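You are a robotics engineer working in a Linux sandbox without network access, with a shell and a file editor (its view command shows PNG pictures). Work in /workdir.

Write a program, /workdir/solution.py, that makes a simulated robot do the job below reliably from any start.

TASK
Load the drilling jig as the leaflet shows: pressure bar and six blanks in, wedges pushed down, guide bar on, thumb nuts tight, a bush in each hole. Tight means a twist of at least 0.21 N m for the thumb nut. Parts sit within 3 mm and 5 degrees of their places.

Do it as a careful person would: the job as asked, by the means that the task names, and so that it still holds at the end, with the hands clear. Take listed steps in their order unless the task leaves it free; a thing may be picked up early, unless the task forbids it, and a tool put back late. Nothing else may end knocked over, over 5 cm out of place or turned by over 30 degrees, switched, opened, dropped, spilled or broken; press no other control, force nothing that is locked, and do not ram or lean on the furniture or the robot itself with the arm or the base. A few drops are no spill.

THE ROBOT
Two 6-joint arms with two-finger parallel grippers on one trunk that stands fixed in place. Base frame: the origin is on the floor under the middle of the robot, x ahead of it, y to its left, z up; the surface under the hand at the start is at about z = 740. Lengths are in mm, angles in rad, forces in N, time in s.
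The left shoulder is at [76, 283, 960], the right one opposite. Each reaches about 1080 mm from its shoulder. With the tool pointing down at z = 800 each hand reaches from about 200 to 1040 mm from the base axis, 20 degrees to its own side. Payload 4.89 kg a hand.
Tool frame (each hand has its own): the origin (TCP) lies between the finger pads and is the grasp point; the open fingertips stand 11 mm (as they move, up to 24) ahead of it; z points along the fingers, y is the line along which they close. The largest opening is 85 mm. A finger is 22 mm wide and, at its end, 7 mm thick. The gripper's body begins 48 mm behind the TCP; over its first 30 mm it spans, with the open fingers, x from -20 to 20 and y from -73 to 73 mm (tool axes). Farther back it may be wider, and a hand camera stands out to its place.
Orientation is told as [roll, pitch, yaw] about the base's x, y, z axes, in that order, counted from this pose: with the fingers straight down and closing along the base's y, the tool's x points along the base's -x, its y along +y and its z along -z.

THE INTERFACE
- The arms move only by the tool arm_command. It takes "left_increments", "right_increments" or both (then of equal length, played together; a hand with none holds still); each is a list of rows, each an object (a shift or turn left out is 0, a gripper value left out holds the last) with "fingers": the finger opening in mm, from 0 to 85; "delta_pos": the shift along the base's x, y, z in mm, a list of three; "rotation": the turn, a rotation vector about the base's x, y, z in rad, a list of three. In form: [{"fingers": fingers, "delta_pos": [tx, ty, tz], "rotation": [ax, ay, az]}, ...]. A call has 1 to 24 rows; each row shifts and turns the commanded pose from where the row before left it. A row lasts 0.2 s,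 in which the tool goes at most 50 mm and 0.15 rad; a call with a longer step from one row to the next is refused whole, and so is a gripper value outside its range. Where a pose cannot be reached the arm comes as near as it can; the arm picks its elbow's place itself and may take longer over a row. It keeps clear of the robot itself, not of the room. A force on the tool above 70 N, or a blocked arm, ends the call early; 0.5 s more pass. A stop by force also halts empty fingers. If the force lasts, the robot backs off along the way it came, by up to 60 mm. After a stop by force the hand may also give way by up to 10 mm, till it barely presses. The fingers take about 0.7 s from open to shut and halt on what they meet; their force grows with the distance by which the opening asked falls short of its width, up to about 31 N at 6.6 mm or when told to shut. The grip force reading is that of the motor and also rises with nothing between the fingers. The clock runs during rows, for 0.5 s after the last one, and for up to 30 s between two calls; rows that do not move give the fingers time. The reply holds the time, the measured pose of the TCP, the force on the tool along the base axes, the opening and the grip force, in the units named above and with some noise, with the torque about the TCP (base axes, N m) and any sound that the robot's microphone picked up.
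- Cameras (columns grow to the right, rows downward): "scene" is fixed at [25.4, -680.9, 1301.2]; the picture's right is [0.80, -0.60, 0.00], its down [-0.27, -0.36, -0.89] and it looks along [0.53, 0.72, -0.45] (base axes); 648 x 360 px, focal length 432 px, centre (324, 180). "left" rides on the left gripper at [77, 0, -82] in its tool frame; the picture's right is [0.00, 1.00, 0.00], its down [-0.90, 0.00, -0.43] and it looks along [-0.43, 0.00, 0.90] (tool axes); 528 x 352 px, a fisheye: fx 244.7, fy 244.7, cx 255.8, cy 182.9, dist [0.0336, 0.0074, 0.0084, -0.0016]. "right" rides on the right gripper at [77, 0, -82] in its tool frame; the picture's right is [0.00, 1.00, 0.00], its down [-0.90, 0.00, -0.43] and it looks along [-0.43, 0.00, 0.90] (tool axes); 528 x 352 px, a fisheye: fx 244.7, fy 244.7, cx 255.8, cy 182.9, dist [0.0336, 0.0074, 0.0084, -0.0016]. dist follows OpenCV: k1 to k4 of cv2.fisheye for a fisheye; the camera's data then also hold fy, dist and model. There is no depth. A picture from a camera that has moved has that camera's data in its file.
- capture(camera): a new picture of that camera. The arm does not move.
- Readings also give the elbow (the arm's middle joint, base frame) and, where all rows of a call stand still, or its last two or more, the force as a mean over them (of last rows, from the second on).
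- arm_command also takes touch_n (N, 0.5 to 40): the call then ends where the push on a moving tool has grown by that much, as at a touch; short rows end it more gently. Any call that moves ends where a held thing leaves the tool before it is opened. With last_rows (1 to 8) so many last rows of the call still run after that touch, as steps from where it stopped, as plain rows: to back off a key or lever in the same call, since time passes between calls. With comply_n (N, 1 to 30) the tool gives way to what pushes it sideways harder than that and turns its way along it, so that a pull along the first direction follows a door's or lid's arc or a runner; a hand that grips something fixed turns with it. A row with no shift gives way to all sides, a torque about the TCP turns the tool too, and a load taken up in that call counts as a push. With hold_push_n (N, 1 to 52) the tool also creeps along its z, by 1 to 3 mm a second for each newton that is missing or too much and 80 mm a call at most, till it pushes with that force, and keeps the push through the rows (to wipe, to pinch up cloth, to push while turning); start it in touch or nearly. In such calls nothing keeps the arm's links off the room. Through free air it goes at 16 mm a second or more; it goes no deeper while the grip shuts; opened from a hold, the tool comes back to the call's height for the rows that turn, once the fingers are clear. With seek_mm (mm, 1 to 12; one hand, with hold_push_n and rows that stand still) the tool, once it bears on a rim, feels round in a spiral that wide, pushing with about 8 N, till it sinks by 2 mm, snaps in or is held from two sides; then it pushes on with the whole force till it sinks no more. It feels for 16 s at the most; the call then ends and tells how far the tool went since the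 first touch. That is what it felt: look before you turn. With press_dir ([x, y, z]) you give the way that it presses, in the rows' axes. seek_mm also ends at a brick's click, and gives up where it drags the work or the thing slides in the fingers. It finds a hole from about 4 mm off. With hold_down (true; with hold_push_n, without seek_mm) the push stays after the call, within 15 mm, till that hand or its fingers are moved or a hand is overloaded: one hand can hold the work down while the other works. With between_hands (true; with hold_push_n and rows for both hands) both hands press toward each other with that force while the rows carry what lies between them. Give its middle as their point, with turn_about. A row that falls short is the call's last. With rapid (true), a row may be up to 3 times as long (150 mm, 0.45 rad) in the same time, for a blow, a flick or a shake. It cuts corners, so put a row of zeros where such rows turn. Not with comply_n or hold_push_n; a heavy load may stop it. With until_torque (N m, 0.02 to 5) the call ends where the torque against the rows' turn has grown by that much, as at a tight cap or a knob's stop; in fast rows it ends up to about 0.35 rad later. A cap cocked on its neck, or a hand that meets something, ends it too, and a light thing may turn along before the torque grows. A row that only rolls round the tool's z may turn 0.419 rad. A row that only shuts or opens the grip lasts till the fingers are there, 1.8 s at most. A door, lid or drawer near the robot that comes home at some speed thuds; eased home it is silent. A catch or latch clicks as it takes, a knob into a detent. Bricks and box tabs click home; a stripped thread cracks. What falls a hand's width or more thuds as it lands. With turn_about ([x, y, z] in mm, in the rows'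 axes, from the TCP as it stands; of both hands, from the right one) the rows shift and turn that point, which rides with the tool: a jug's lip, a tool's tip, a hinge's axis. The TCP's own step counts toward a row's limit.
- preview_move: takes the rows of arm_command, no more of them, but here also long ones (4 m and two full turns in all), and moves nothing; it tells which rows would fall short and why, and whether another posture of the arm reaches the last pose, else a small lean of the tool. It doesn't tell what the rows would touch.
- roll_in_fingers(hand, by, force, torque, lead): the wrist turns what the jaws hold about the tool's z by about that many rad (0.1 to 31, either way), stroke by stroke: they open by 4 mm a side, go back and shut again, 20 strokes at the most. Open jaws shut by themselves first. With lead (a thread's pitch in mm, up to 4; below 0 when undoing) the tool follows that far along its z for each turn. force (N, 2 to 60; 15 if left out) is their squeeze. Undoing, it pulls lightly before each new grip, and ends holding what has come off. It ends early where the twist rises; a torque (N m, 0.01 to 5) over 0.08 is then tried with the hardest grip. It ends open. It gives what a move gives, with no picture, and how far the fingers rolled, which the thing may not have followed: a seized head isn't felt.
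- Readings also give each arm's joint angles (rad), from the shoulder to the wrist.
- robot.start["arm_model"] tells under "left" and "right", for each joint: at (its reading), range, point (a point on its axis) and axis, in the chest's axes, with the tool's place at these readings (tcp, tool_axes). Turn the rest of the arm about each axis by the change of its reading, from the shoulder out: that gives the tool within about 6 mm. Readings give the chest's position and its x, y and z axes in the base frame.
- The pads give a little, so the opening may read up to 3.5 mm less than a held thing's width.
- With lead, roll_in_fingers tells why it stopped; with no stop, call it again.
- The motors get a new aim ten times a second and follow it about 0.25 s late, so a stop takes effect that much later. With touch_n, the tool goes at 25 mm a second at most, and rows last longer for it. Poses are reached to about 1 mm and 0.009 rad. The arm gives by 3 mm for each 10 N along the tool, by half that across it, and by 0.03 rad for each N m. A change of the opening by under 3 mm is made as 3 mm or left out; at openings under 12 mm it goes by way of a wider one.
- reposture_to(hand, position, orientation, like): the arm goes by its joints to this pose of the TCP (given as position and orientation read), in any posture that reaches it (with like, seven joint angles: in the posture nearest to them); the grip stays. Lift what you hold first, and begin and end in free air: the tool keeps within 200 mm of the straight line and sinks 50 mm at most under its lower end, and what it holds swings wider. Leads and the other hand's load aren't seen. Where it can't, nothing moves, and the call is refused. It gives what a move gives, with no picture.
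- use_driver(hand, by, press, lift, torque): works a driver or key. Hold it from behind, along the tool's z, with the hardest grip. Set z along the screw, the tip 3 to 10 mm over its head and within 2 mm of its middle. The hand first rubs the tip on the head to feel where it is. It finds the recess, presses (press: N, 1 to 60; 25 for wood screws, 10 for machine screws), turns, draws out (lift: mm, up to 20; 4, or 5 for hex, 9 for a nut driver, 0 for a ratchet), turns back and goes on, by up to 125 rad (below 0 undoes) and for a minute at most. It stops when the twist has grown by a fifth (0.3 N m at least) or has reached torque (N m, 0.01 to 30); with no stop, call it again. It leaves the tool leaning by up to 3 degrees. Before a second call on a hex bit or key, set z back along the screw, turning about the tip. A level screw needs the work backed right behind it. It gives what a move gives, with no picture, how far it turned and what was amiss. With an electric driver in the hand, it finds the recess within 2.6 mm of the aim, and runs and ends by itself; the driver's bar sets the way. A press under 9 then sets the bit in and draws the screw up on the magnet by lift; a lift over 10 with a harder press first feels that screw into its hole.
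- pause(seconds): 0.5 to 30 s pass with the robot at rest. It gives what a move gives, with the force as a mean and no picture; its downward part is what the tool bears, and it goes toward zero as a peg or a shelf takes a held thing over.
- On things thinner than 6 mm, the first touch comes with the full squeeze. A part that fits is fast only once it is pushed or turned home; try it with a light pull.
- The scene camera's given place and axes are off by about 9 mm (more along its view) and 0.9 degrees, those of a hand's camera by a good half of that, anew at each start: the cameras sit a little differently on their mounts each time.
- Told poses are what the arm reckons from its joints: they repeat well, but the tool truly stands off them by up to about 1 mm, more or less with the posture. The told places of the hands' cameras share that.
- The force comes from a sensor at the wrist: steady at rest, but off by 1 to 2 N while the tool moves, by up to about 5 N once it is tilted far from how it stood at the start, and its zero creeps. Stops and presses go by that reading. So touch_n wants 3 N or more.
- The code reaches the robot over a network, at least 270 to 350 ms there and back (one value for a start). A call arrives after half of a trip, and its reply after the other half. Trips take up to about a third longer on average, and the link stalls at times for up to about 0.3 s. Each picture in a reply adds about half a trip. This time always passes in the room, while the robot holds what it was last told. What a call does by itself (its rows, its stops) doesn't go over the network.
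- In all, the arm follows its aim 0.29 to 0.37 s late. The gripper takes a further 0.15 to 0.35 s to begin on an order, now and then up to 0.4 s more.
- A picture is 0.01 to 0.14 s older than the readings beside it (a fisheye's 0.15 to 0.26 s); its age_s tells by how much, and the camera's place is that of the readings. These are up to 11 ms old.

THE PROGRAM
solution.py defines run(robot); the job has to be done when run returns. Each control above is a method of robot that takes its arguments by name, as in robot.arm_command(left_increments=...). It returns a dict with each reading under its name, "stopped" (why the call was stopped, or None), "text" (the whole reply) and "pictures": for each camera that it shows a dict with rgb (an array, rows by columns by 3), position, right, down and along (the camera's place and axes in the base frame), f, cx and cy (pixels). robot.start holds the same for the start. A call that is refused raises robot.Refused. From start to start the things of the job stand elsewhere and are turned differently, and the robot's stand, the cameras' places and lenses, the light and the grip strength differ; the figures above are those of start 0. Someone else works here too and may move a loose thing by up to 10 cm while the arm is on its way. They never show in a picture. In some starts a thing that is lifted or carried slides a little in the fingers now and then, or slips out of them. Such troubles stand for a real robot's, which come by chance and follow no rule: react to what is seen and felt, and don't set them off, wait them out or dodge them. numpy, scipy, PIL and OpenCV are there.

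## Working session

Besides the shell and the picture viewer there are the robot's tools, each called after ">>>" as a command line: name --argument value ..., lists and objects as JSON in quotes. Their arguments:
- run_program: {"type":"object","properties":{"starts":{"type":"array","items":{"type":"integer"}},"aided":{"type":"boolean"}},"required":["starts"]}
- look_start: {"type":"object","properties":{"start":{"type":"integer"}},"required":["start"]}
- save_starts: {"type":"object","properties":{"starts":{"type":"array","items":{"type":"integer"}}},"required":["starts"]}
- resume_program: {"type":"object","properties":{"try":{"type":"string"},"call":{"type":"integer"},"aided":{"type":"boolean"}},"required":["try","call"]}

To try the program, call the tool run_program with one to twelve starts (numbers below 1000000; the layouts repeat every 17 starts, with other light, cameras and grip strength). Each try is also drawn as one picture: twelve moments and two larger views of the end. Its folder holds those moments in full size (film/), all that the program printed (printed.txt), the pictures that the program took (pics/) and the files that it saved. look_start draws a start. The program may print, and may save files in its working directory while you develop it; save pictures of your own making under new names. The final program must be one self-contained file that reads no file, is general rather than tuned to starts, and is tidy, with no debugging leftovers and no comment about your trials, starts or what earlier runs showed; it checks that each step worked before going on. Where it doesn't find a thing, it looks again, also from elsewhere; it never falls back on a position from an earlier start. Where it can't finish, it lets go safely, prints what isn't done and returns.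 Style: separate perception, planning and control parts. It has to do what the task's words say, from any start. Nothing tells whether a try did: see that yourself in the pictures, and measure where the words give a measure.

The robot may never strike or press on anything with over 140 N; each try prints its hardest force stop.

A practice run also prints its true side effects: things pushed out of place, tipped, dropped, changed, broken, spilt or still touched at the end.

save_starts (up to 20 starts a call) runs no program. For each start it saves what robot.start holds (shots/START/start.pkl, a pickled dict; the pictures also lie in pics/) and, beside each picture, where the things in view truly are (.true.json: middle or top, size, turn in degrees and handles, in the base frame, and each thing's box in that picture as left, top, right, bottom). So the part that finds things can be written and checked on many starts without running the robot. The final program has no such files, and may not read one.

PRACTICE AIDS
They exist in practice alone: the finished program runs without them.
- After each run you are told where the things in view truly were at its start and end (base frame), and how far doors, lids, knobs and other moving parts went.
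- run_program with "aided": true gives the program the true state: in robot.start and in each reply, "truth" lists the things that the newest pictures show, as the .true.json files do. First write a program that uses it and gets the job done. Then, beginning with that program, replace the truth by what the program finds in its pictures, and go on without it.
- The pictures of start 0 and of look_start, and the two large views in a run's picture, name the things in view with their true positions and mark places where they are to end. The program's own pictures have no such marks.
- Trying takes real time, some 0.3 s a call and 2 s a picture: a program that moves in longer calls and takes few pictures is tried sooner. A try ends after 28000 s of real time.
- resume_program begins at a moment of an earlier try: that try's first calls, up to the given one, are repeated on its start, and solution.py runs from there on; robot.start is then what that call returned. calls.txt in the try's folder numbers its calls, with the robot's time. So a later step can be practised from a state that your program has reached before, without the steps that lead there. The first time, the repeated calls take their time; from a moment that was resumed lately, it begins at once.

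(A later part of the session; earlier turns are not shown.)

View /workdir/v/a.png

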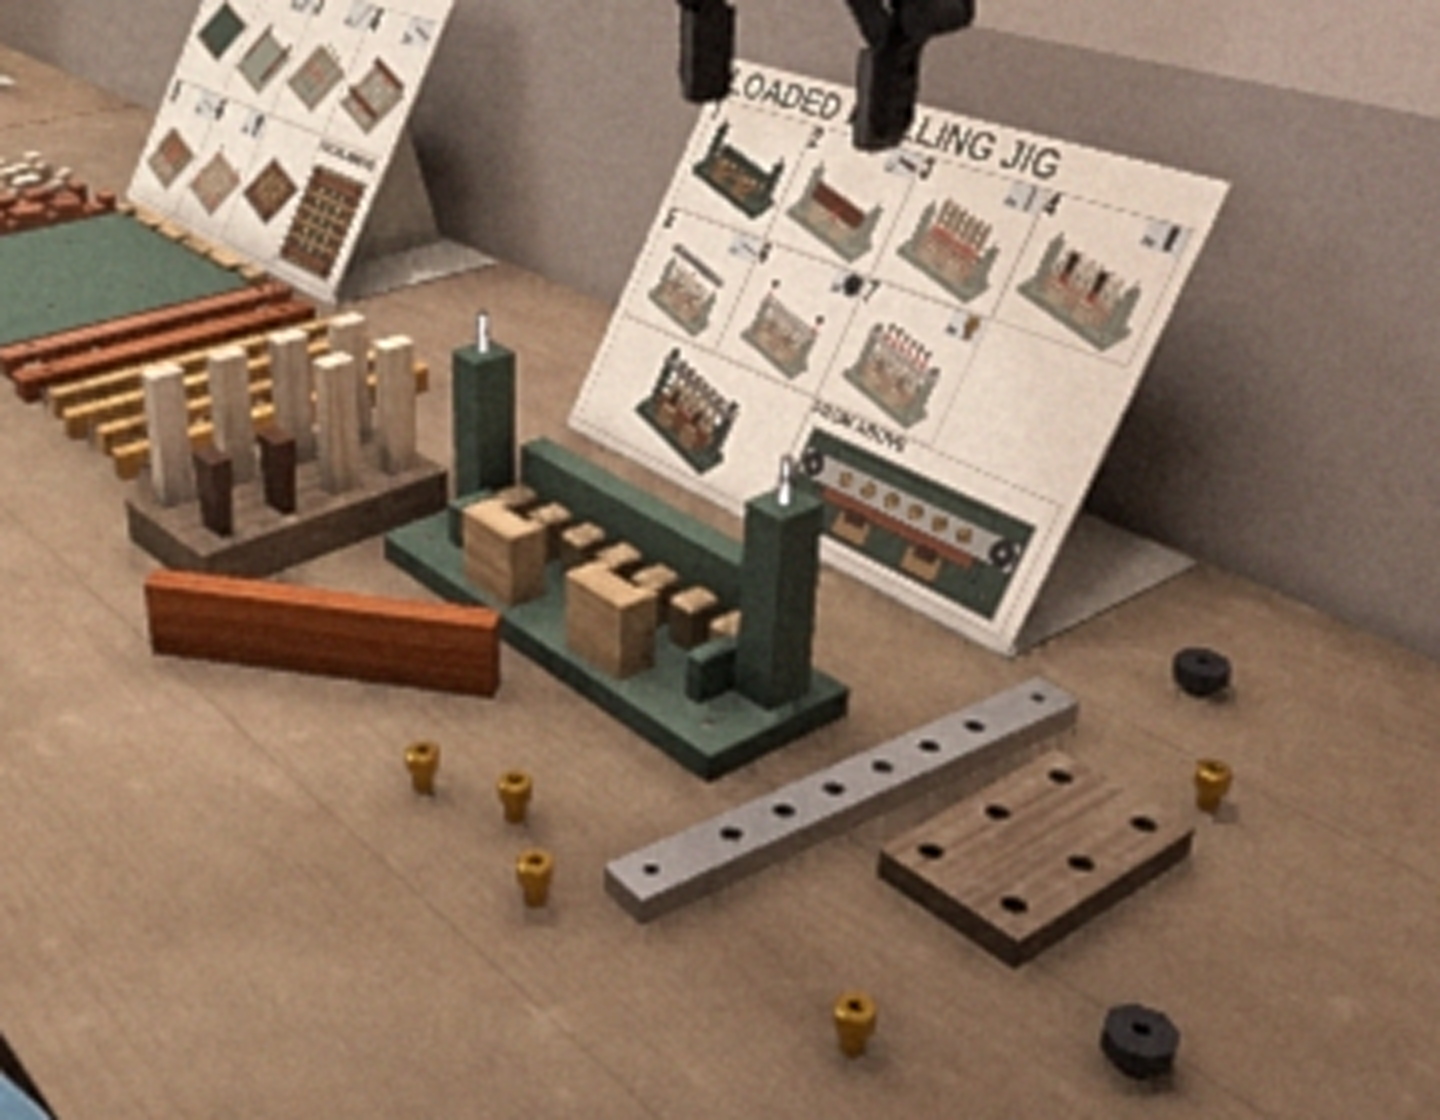

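View /workdir/v/scene0.png

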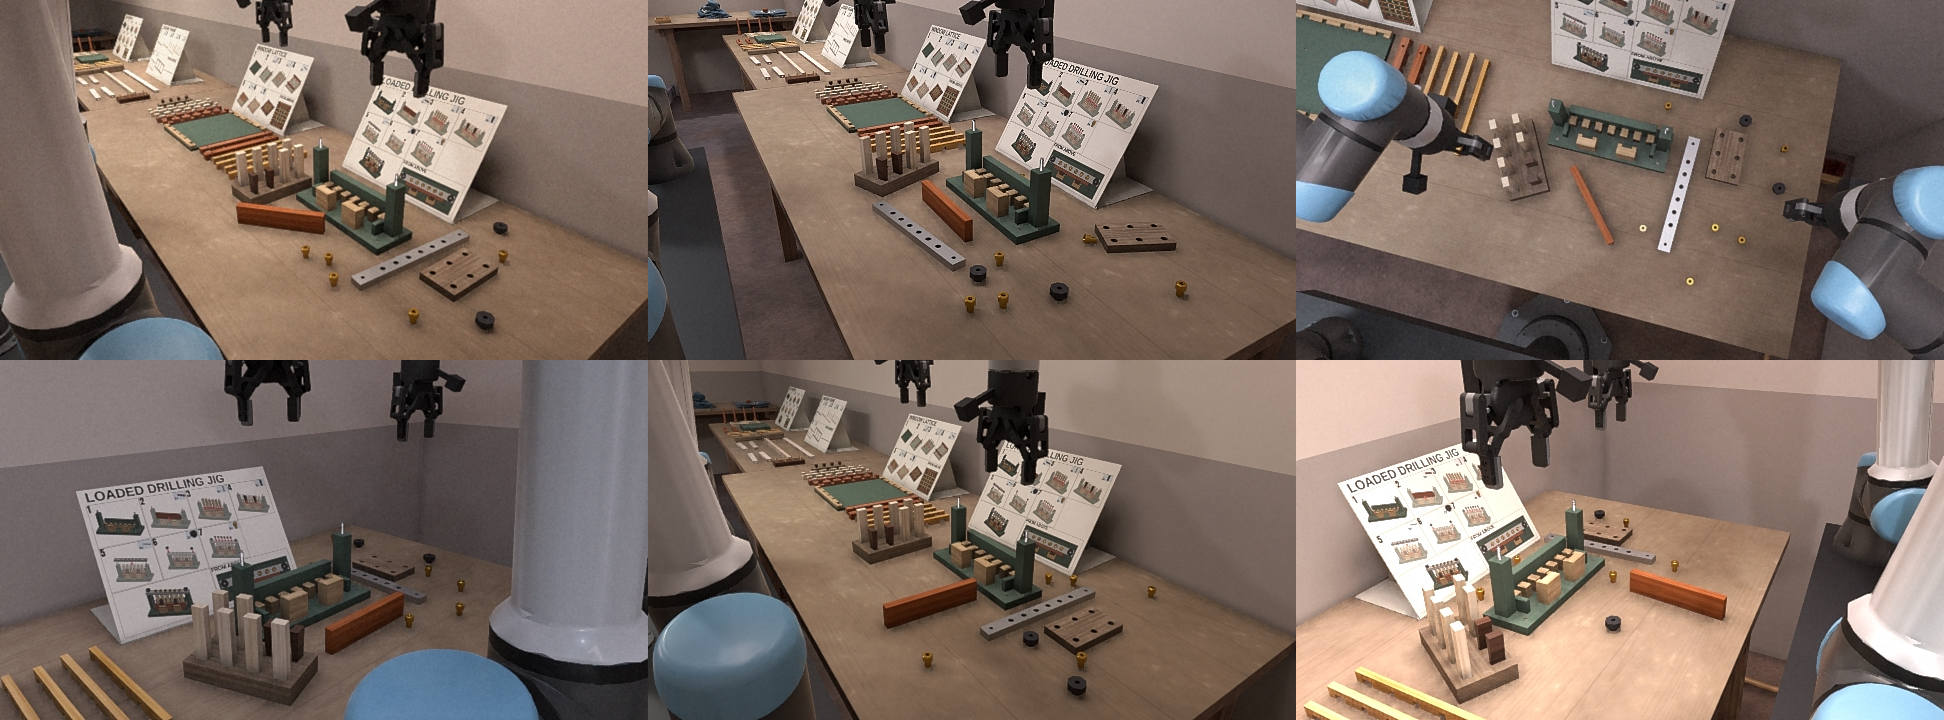

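View /workdir/v/scene1.png

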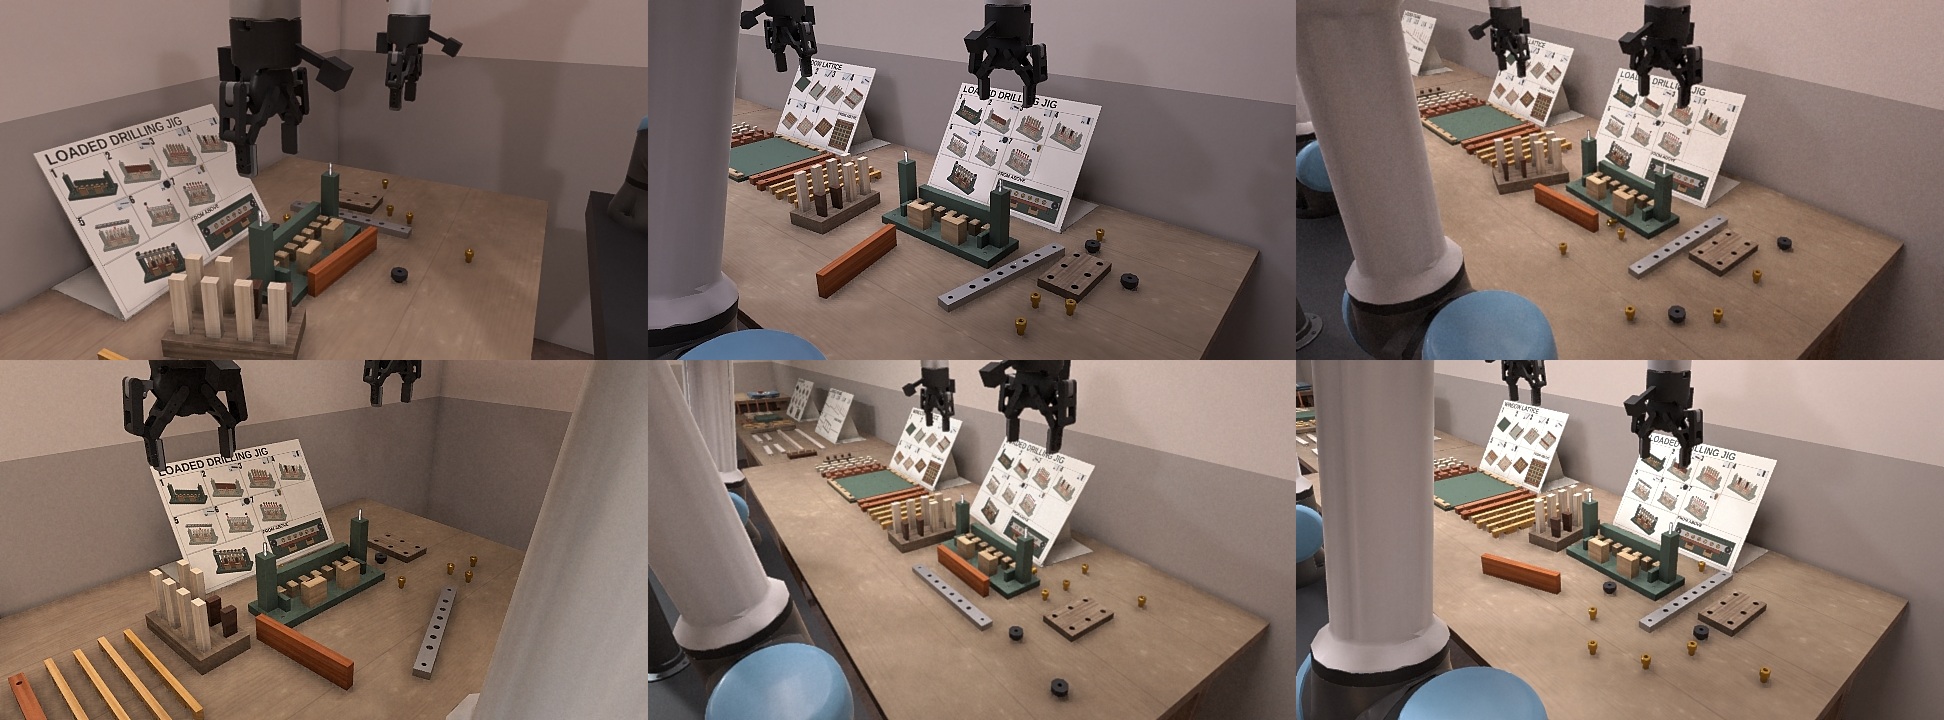

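View /workdir/v/scene2.png

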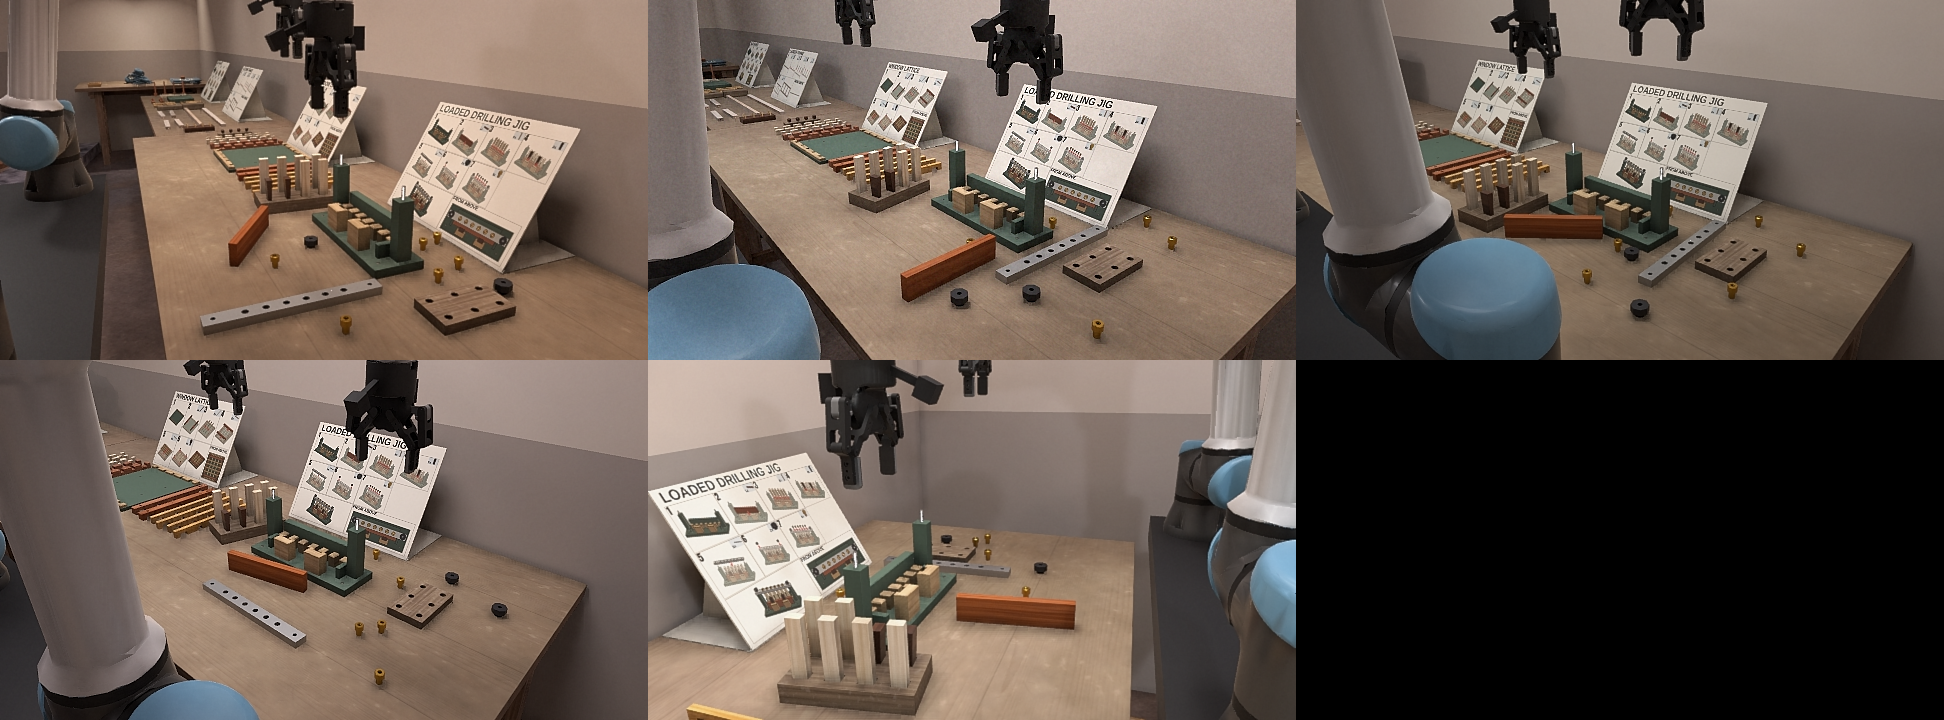

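View /workdir/v/right0.png

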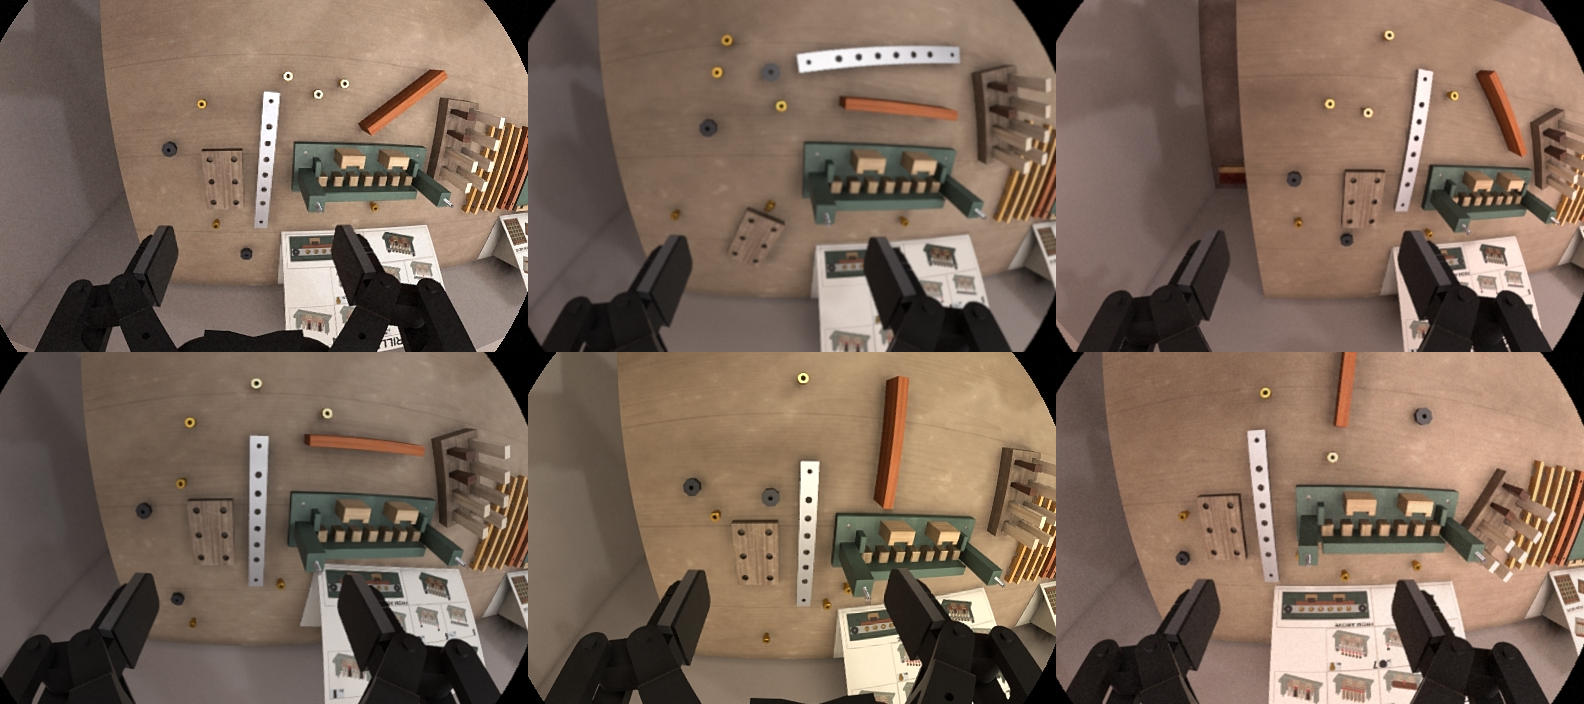

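>>> look_start --start 2

```text
time: 0.0
left_position: [545.2, 130.3, 1138.3]
left_orientation: [0.0, 0.0, 0.0]
left_ft_force: [0.0, 0.0, 0.0]
left_torque: [0.0, 0.0, 0.0]
left_grip_width: 85.1
left_gripper_force: 0.0
left_joint angles: [0.298, 0.134, 0.0, 1.438, 1.574, 1.571, 0.298]
left_elbow: [112.0, 397.1, 1381.1]
right_position: [574.2, -494.1, 1127.9]
right_orientation: [0.0, 0.0, 0.0]
right_ft_force: [0.0, 0.0, 0.0]
right_torque: [0.0, 0.0, 0.0]
right_grip_width: 85.1
right_gripper_force: 0.0
right_joint angles: [-0.403, 0.024, 0.0, 1.585, 1.609, 1.571, -0.403]
right_elbow: [71.9, -418.0, 1385.1]
chest position: [0.1, -0.0, 960.0]
chest axes: [[1.0, -0.0002, 0.0], [0.0002, 1.0, 0.0], [0.0, 0.0, 1.0]]
pictures: runs/002_start2/pics/000_scene.png, runs/002_start2/pics/000_right.png, runs/002_start2/pics/000_left.png
```

View /workdir/runs/002_start2/pics/000_scene.png

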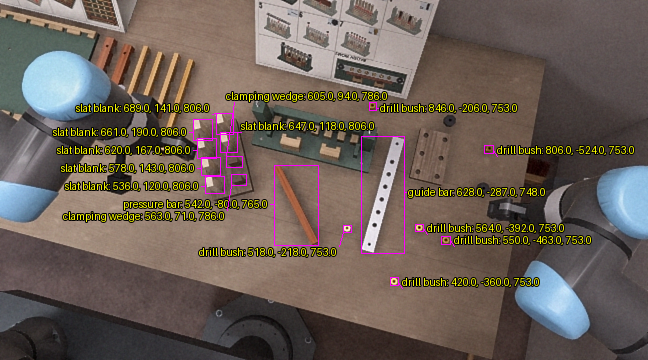

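```bash
mkdir -p /workdir/dev; cd /workdir/dev; cat > base0.py <<'E'
import numpy as np, pickle, time, cv2
from scipy.spatial.transform import Rotation as Rot
R0=np.diag([-1.,1.,-1.])
def rpy(r=0,p=0,y=0): return Rot.from_euler('xyz',[r,p,y]).as_matrix()@R0
class Ex:
    def __init__(s,robot):
        s.r=robot; s.last=robot.start; s.log=[]
    def pose(s,h): return np.array(s.last[h+'_position'],float), rpy(*s.last[h+'_orientation'])
    def cmd(s,h,rows,**kw):
        s.last=s.r.arm_command(**{h+'_increments':rows},**kw)
        return s.last
    def move(s,h,p,R=None,f=None,step=45,turn=0.14,**kw):
        p0,Ra=s.pose(h)
        R=Ra if R is None else R
        d=np.array(p,float)-p0; w=Rot.from_matrix(R@Ra.T).as_rotvec()
        n=max(1,int(np.ceil(max(np.linalg.norm(d)/step,np.linalg.norm(w)/turn))))
        rows=[{'delta_pos':(d/n).tolist(),'rotation':(w/n).tolist()} for _ in range(n)]
        if f is not None: rows[0]['fingers']=f
        for i in range(0,n,24):
            r=s.cmd(h,rows[i:i+24],**kw)
            if r['stopped']: print('stopped',r['stopped']); break
        print(h,'aim',np.round(p,1),'got',r[h+'_position'],r[h+'_orientation'],'t',r['time'],'F',r[h+'_ft_force'],'w',r[h+'_grip_width'],list(r.get('pictures',{})))
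        return r
    def shot(s,h,tag=''):
        r=s.r.capture(camera=h)
        s.log.append(dict(tag=tag,hand=h,state={k:v for k,v in s.last.items() if k not in('pictures',)},reply=r))
        return r
    def save(s): pickle.dump(s.log,open('log.pkl','wb'))
E
cat > ex1.py <<'E'
def run(robot):
    print([a for a in dir(robot) if not a.startswith('__')])
    e=Ex(robot)
    h='right'
    def view(cam,target,yaw):
        # camera at cam, looks at target with given tool yaw
        pass
    r=e.move(h,[600,-50,1050],rpy(0,0,0)); print(r['text'])
    r=e.shot(h); print(r['text'], r.keys())
    r=e.shot(h)
    for p,o in [([640,30,1000],(0,0,0)),([640,-40,950],(0,0,0)),([640,100,950],(0,0,0)),([680,30,960],(0,0.3,0)),
                ([600,30,960],(0,-0.3,0)),([680,30,1000],(0,-0.5,0)),([700,-40,940],(0,-0.5,0)),([700,100,940],(0,-0.5,0)),([720,-40,1010],(0,-0.5,0)),([720,100,1010],(0,-0.5,0)),
                ([620,30,950],(0,0,1.2)),([620,30,950],(0,0,0)),([620,30,950],(0,0,-1.2)),([640,30,880+40],(0,0.3,0)),([600,-200,900],(0,0,0)),([620,-330,850],(0,0,0)),([480,-120,830],(0,0,0))]:
        e.move(h,p,rpy(*o)); robot.pause(seconds=0.5); e.shot(h)
    e.save()
E
cat base0.py ex1.py > ../solution.py
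```

```text
(no output)
```

>>> run_program --starts '[0]' --aided true

```text
start 0: the program ran to its end; ended at 68 s after 54 calls; force stops 0; side effects: none; picture: runs/003_start0/film.png
truly, at the start (base frame, mm): pressure bar middle [468.0, 87.0, 765.0], turned 129.0 degrees; guide bar middle [622.0, -196.0, 748.0], turned -4.0 degrees; slat blank middle [474.0, 284.0, 806.0], turned -88.0 degrees; slat blank middle [522.0, 286.0, 806.0], turned -88.0 degrees; slat blank middle [570.0, 288.0, 806.0], turned -88.0 degrees; slat blank middle [618.0, 290.0, 806.0], turned -88.0 degrees; slat blank middle [572.0, 232.0, 806.0], turned -88.0 degrees; slat blank middle [620.0, 234.0, 806.0], turned -88.0 degrees; clamping wedge middle [476.0, 228.0, 786.0], turned -88.0 degrees; clamping wedge middle [524.0, 230.0, 786.0], turned -88.0 degrees; drill bush middle [439.0, -156.0, 753.0], turned 138.0 degrees; drill bush middle [489.0, -317.0, 753.0], turned -161.0 degrees; drill bush middle [448.0, -48.0, 753.0], turned -61.0 degrees; drill bush middle [471.0, -99.0, 753.0], turned -25.0 degrees; drill bush middle [722.0, 66.0, 753.0], turned -86.0 degrees; drill bush middle [762.0, -309.0, 753.0], turned -112.0 degrees
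truly, at the end (base frame, mm): pressure bar middle [468.0, 87.0, 765.0], turned 129.0 degrees; guide bar middle [622.0, -196.0, 748.0], turned -4.0 degrees; slat blank middle [474.0, 284.0, 806.0], turned -88.0 degrees; slat blank middle [522.0, 286.0, 806.0], turned -88.0 degrees; slat blank middle [570.0, 288.0, 806.0], turned -88.0 degrees; slat blank middle [618.0, 290.0, 806.0], turned -88.0 degrees; slat blank middle [572.0, 232.0, 806.0], turned -88.0 degrees; slat blank middle [620.0, 234.0, 806.0], turned -88.0 degrees; clamping wedge middle [476.0, 228.0, 786.0], turned -88.0 degrees; clamping wedge middle [524.0, 230.0, 786.0], turned -88.0 degrees; drill bush middle [439.0, -156.0, 753.0], turned 138.0 degrees; drill bush middle [489.0, -317.0, 753.0], turned -161.0 degrees; drill bush middle [448.0, -48.0, 753.0], turned -61.0 degrees; drill bush middle [471.0, -99.0, 753.0], turned -25.0 degrees; drill bush middle [722.0, 66.0, 753.0], turned -86.0 degrees; drill bush middle [762.0, -309.0, 753.0], turned -112.0 degrees
-0.117, 0.169, 0.0, 1.435, 1.604, 1.571, -0.117]
left_elbow: [132.0, 421.0, 1379.0]
right_position: [600.4, -49.3, 1049.4]
right_orientation: [-0.004, 0.002, 0.0]
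right_ft_force: [-0.5, -0.2, 0.1]
right_torque: [0.05, -0.09, 0.0]
right_grip_width: 85.1
right_gripper_force: 0.1
right_joint angles: [0.396, 0.374, 0.0, 1.361, 1.731, 1.573, 0.396]
right_elbow: [201.2, -354.1, 1356.0]
right joints allow a turn about the tool's z of: [2.618, -3.316]
chest position: [-0.0, 0.2, 960.0]
chest axes: [[1.0, 0.0001, 0.0], [-0.0001, 1.0, -0.0001], [0.0, 0.0001, 1.0]]
taken dict_keys(['stopped', 'text', 'taken', 'truth', 'pictures'])
right aim [ 640   30 1000] got [639.4, 29.7, 1000.9] [0.002, 0.0, -0.002] t 4.4 F [-1.0, -0.5, 0.6] w 85.1 []
right aim [640 -40 950] got [640.3, -40.5, 950.0] [0.005, -0.002, -0.002] t 7.6 F [-0.6, -0.6, 0.7] w 85.1 []
right aim [640 100 950] got [639.5, 100.6, 949.8] [-0.007, 0.0, 0.005] t 11.2 F [-1.3, -1.1, 1.5] w 85.1 []
right aim [680  30 960] got [680.5, 29.8, 959.9] [0.005, 0.298, 0.002] t 14.5 F [-1.8, -1.0, 1.3] w 85.1 []
right aim [600  30 960] got [600.3, 29.7, 960.8] [0.002, -0.297, -0.002] t 18.3 F [0.0, 0.2, 0.7] w 85.1 []
right aim [ 680   30 1000] got [679.5, 29.8, 998.9] [-0.005, -0.497, 0.002] t 21.5 F [-0.3, 0.0, 0.6] w 85.1 []
right aim [700 -40 940] got [700.3, -40.1, 940.4] [0.004, -0.506, 0.0] t 24.9 F [0.0, -0.5, 0.5] w 85.1 []
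right aim [700 100 940] got [699.8, 100.2, 939.8] [-0.004, -0.501, -0.002] t 28.5 F [0.8, 0.2, -0.5] w 85.1 []
right aim [ 720  -40 1010] got [720.5, -39.7, 1010.4] [0.005, -0.496, -0.003] t 32.1 F [-0.4, 0.8, -0.5] w 85.1 []
right aim [ 720  100 1010] got [719.5, 99.8, 1010.0] [-0.003, -0.501, 0.0] t 35.7 F [0.4, -0.5, -0.4] w 85.1 []
right aim [620  30 950] got [620.6, 29.8, 949.6] [0.005, 0.002, 1.203] t 40.5 F [-0.1, -0.4, 0.8] w 85.1 []
right aim [620  30 950] got [620.5, 29.8, 949.8] [-0.001, 0.002, 0.0] t 45.1 F [-0.3, -0.7, 0.9] w 85.1 []
right aim [620  30 950] got [619.4, 29.6, 949.8] [-0.004, 0.002, -1.203] t 49.6 F [-0.4, -0.4, 0.6] w 85.1 []
right aim [640  30 920] got [639.3, 29.6, 920.3] [0.0, 0.297, 0.002] t 54.2 F [-0.9, -1.0, 0.5] w 85.1 []
right aim [ 600 -200  900] got [600.7, -200.4, 900.2] [0.009, 0.0, 0.002] t 58.2 F [0.0, -0.1, 1.1] w 85.1 []
right aim [ 620 -330  850] got [620.5, -330.0, 849.8] [-0.003, -0.002, 0.002] t 61.8 F [-0.8, -0.3, 0.7] w 85.1 []
right aim [ 480 -120  830] got [479.9, -119.6, 830.0] [-0.009, -0.003, 0.002] t 65.8 F [-0.1, -0.9, 0.6] w 85.1 []
```

```bash
cd /workdir; ls -R runs/003_start0 | head -80; head -30 runs/003_start0/printed.txt; head -20 runs/003_start0/calls.txt
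```

```text
runs/003_start0:
calls.txt
film
film.png
log.pkl
pics
printed.txt
solution.py

runs/003_start0/film:
00_0s.png
01_6s.png
02_11s.png
03_16s.png
04_22s.png
05_28s.png
06_40s.png
07_46s.png
08_54s.png
09_60s.png
10_66s.png
11_68s.png

runs/003_start0/pics:
000_left.json
000_left.png
000_right.json
000_right.png
000_scene.json
000_scene.png
002_right.json
002_right.png
003_right.json
003_right.png
007_right.json
007_right.png
010_right.json
010_right.png
014_right.json
014_right.png
017_right.json
017_right.png
021_right.json
021_right.png
025_right.json
025_right.png
028_right.json
028_right.png
032_right.json
032_right.png
035_right.json
035_right.png
039_right.json
039_right.png
043_right.json
043_right.png
047_right.json
047_right.png
050_right.json
050_right.png
054_right.json
054_right.png
058_right.json
058_right.png
061_right.json
061_right.png
065_right.json
065_right.png
['Refused', '_answer', '_n', 'start']
right aim [ 600  -50 1050] got [600.4, -49.3, 1049.4] [-0.004, 0.002, 0.0] t 1.9 F [-0.5, -0.2, 0.1] w 85.1 []
time: 1.9
left_position: [635.1, 352.2, 1123.7]
left_orientation: [0.0, 0.0, 0.0]
left_ft_force: [0.1, -0.2, 0.5]
left_torque: [0.04, 0.03, -0.02]
left_grip_width: 85.1
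left_gripper_force: 0.1
left_joint angles: [-0.117, 0.169, 0.0, 1.435, 1.604, 1.571, -0.117]
left_elbow: [132.0, 421.0, 1379.0]
right_position: [600.4, -49.3, 1049.4]
right_orientation: [-0.004, 0.002, 0.0]
right_ft_force: [-0.5, -0.2, 0.1]
right_torque: [0.05, -0.09, 0.0]
right_grip_width: 85.1
right_gripper_force: 0.1
right_joint angles: [0.396, 0.374, 0.0, 1.361, 1.731, 1.573, 0.396]
right_elbow: [201.2, -354.1, 1356.0]
right joints allow a turn about the tool's z of: [2.618, -3.316]
chest position: [-0.0, 0.2, 960.0]
chest axes: [[1.0, 0.0001, 0.0], [-0.0001, 1.0, -0.0001], [0.0, 0.0001, 1.0]]
taken dict_keys(['stopped', 'text', 'taken', 'truth', 'pictures'])
right aim [ 640   30 1000] got [639.4, 29.7, 1000.9] [0.002, 0.0, -0.002] t 4.4 F [-1.0, -0.5, 0.6] w 85.1 []
right aim [640 -40 950] got [640.3, -40.5, 950.0] [0.005, -0.002, -0.002] t 7.6 F [-0.6, -0.6, 0.7] w 85.1 []
right aim [640 100 950] got [639.5, 100.6, 949.8] [-0.007, 0.0, 0.005] t 11.2 F [-1.3, -1.1, 1.5] w 85.1 []
right aim [680  30 960] got [680.5, 29.8, 959.9] [0.005, 0.298, 0.002] t 14.5 F [-1.8, -1.0, 1.3] w 85.1 []
right aim [600  30 960] got [600.3, 29.7, 960.8] [0.002, -0.297, -0.002] t 18.3 F [0.0, 0.2, 0.7] w 85.1 []
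right aim [ 680   30 1000] got [679.5, 29.8, 998.9] [-0.005, -0.497, 0.002] t 21.5 F [-0.3, 0.0, 0.6] w 85.1 []
right aim [700 -40 940] got [700.3, -40.1, 940.4] [0.004, -0.506, 0.0] t 24.9 F [0.0, -0.5, 0.5] w 85.1 []
1 1.9 s arm_command
2 2.2 s capture
3 2.7 s capture
4 4.4 s arm_command
5 5.7 s pause
6 6.0 s capture
7 7.6 s arm_command
8 8.9 s pause
9 9.2 s capture
10 11.2 s arm_command
11 12.5 s pause
12 12.8 s capture
13 14.5 s arm_command
14 15.8 s pause
15 16.2 s capture
16 18.3 s arm_command
17 19.6 s pause
18 20.0 s capture
19 21.5 s arm_command
20 22.8 s pause
```

```bash
cd /workdir; cat > dev/mont.py <<'E'
import sys,cv2,numpy as np,glob
def mont(ims,out,cols=3,scale=1.0,labels=None):
    ims=[cv2.resize(i,None,fx=scale,fy=scale,interpolation=cv2.INTER_CUBIC if scale>1 else cv2.INTER_AREA) if scale!=1 else i.copy() for i in ims]
    H=max(i.shape[0] for i in ims);W=max(i.shape[1] for i in ims)
    rows=-(-len(ims)//cols)
    M=np.zeros((rows*H,cols*W,3),np.uint8)
    for k,i in enumerate(ims):
        y,x=k//cols*H,k%cols*W
        M[y:y+i.shape[0],x:x+i.shape[1]]=i
        if labels: cv2.putText(M,str(labels[k]),(x+4,y+14),0,0.45,(0,255,255),1)
    cv2.imwrite(out,M)
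if __name__=='__main__':
    out,cols,scale=sys.argv[1],int(sys.argv[2]),float(sys.argv[3])
    fs=sys.argv[4:]
    mont([cv2.imread(f) for f in fs],out,cols,scale,[f.split('/')[-1] for f in fs])
E
P=runs/003_start0/pics; python3 dev/mont.py v/a.png 2 1.8 $P/025_right.png $P/028_right.png $P/032_right.png $P/035_right.png;  python3 dev/mont.py v/b.png 2 1.8 $P/010_right.png $P/017_right.png $P/039_right.png $P/054_right.png
```

```text
(no output)
```

View /workdir/v/a.png

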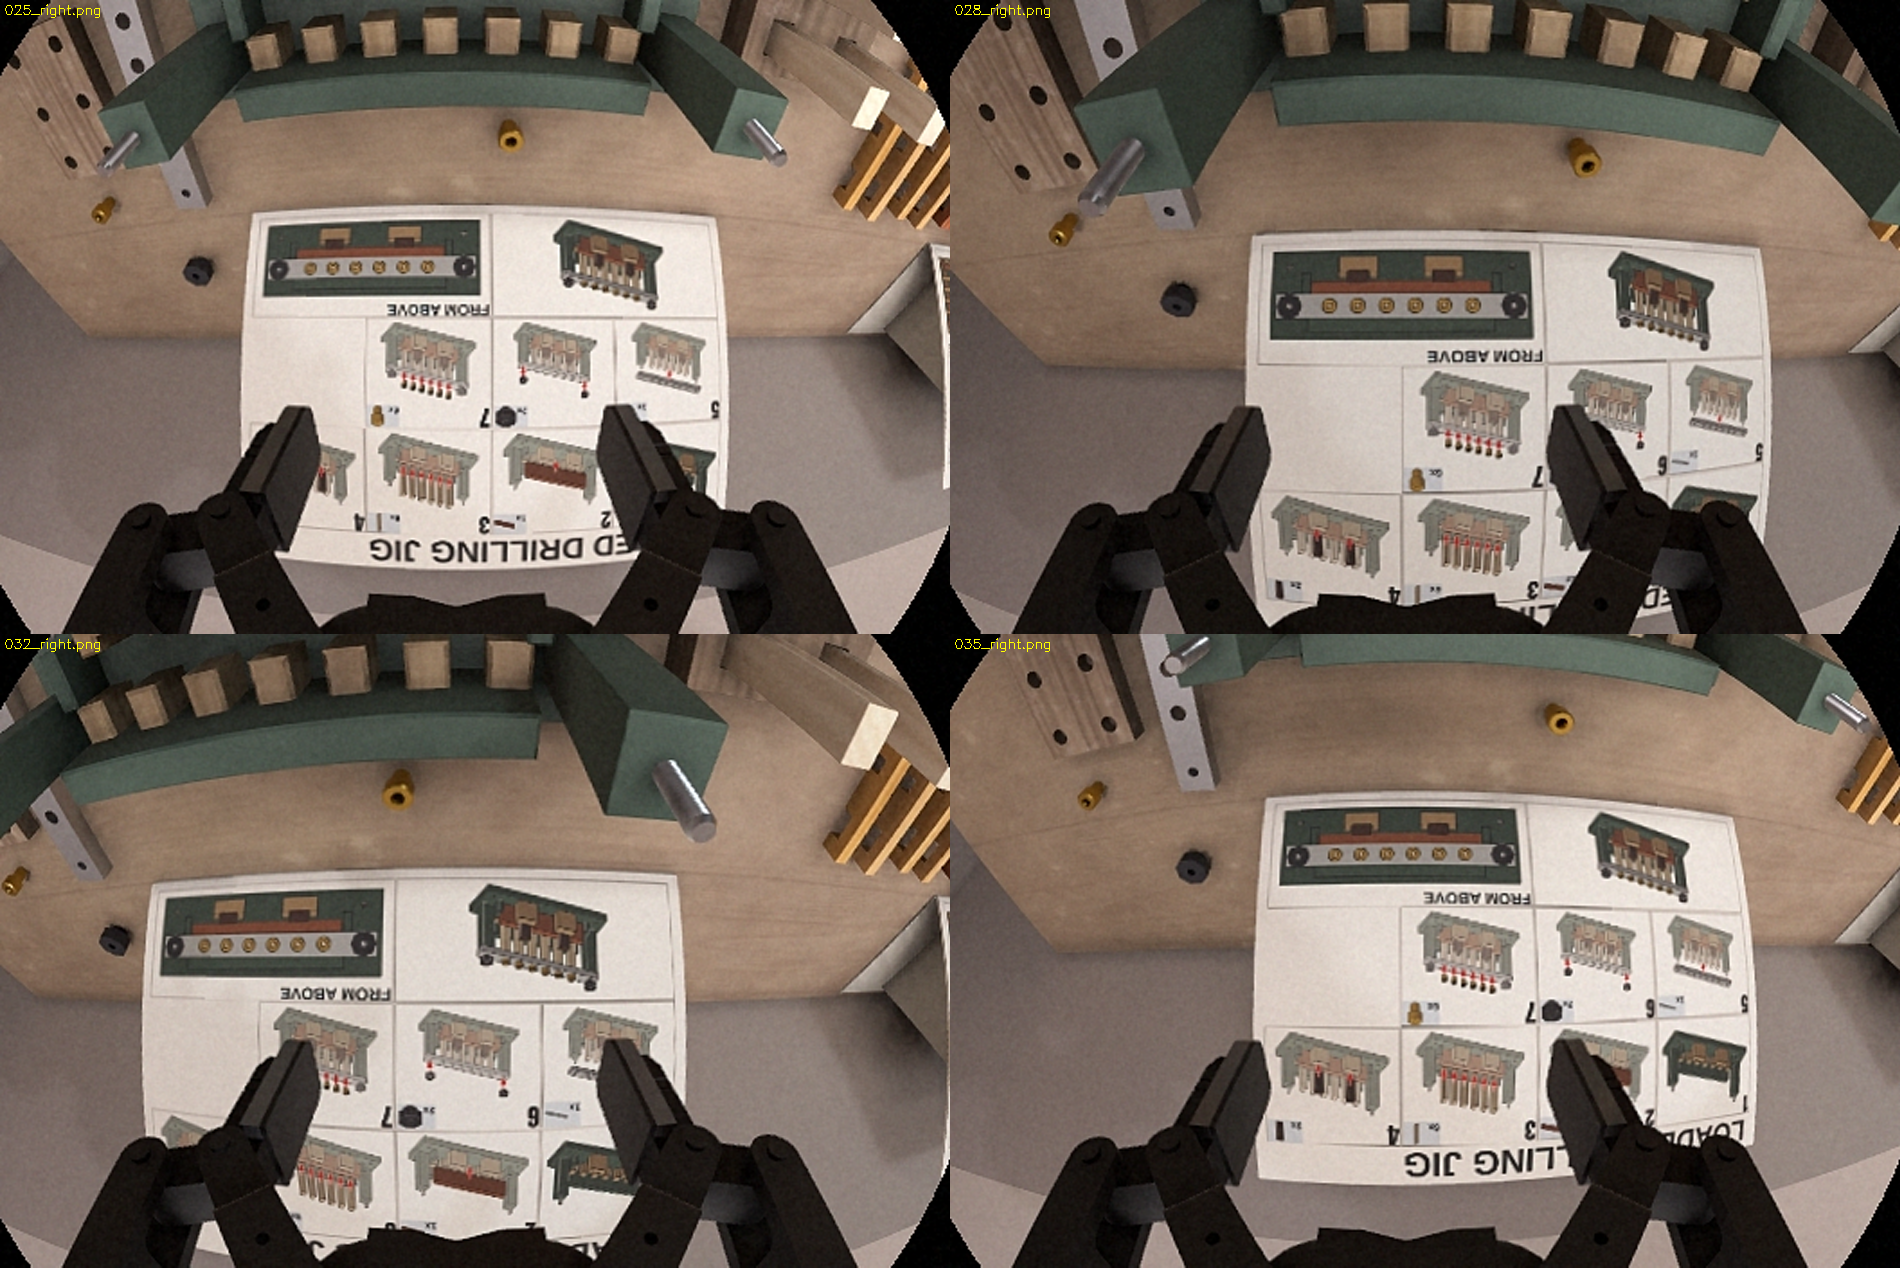

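View /workdir/v/b.png

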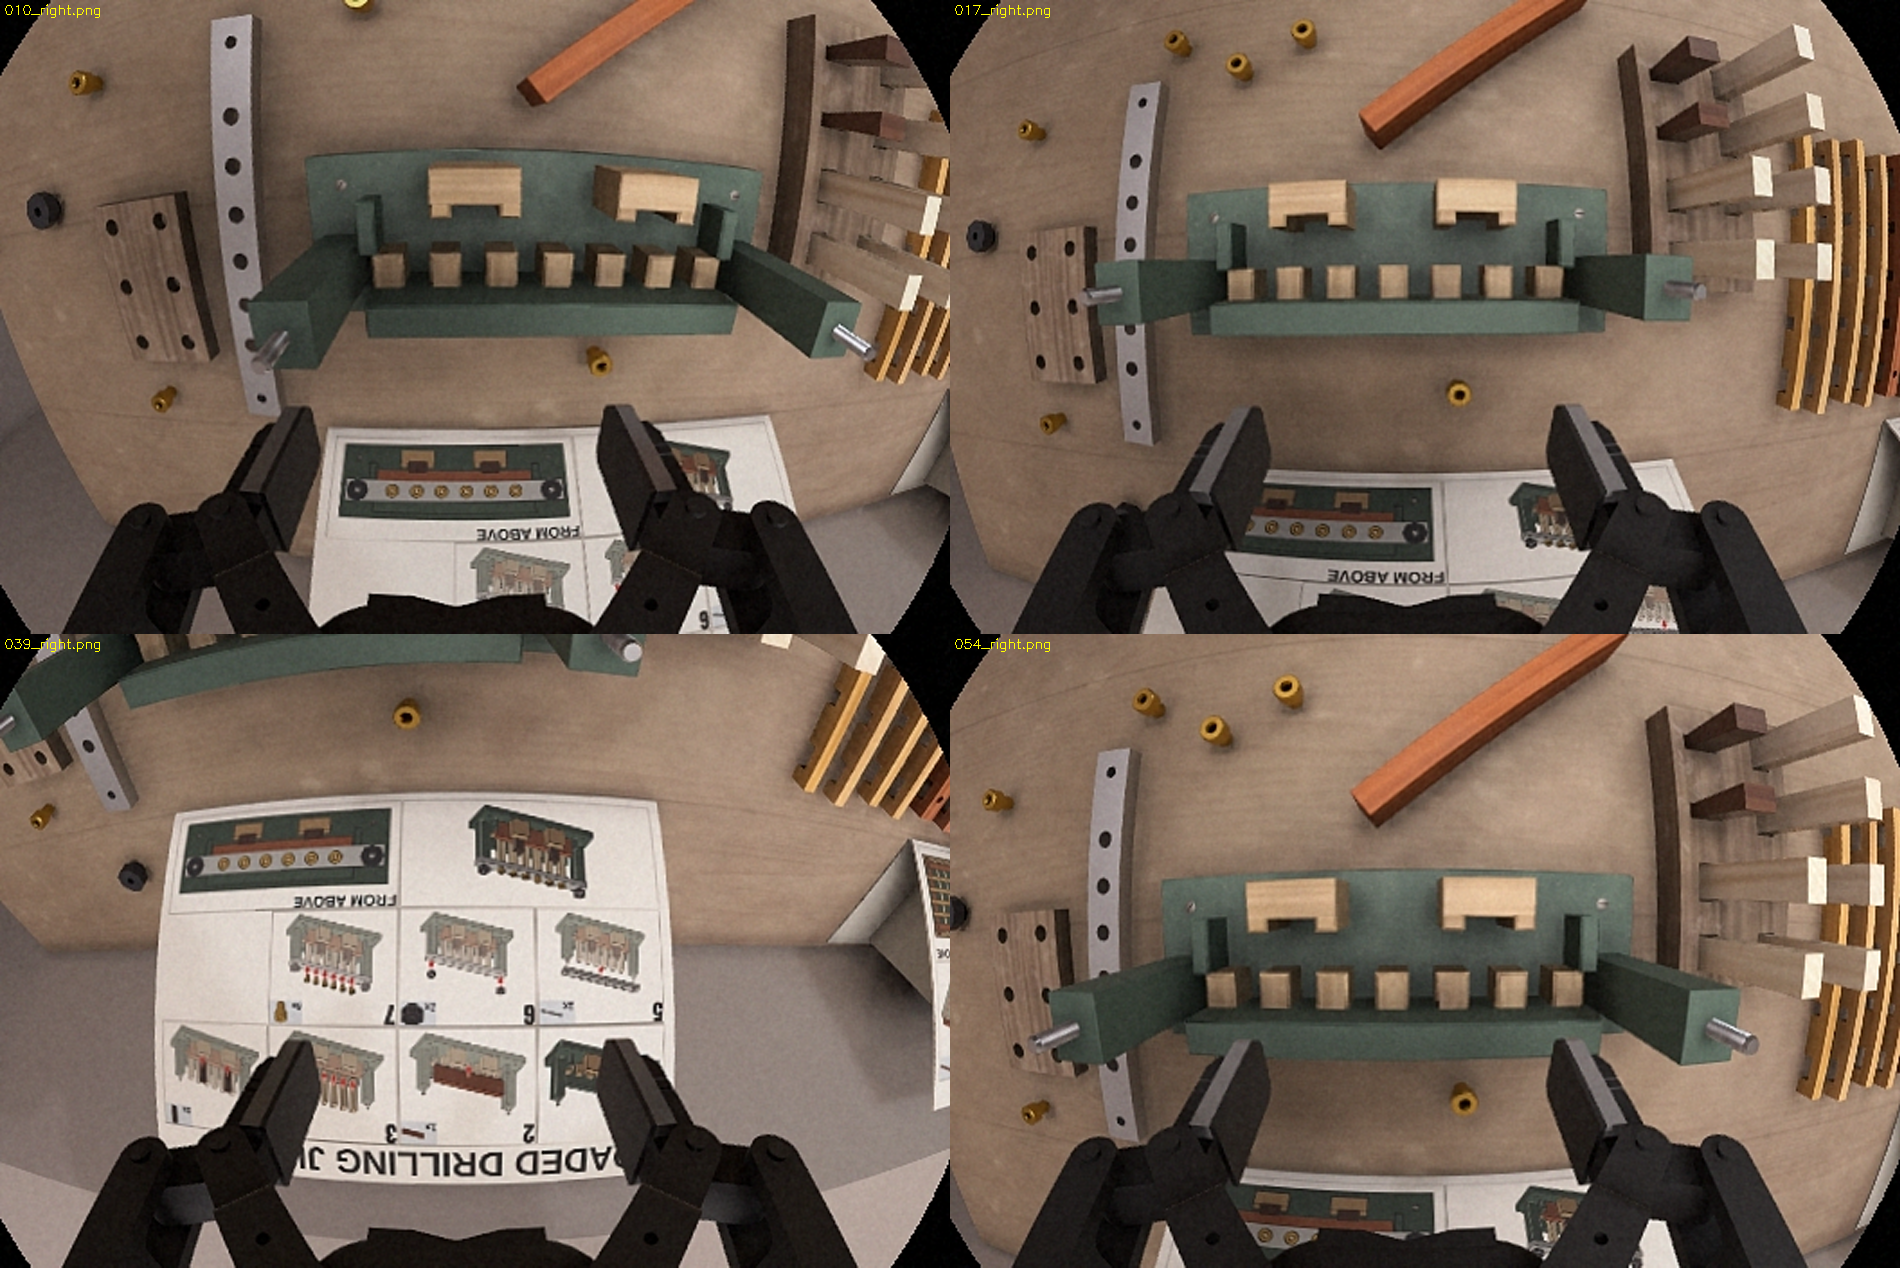

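```bash
cd /workdir; P=runs/003_start0/pics; python3 - <<'E'
import cv2
P='runs/003_start0/pics/'
a=cv2.imread(P+'028_right.png')[120:352,150:470][::-1,::-1]
cv2.imwrite('v/a.png',cv2.resize(a,None,fx=5,fy=5,interpolation=cv2.INTER_LANCZOS4))
E
python3 dev/mont.py v/b.png 2 1.8 $P/043_right.png $P/050_right.png $P/061_right.png $P/065_right.png
```

```text
(no output)
```

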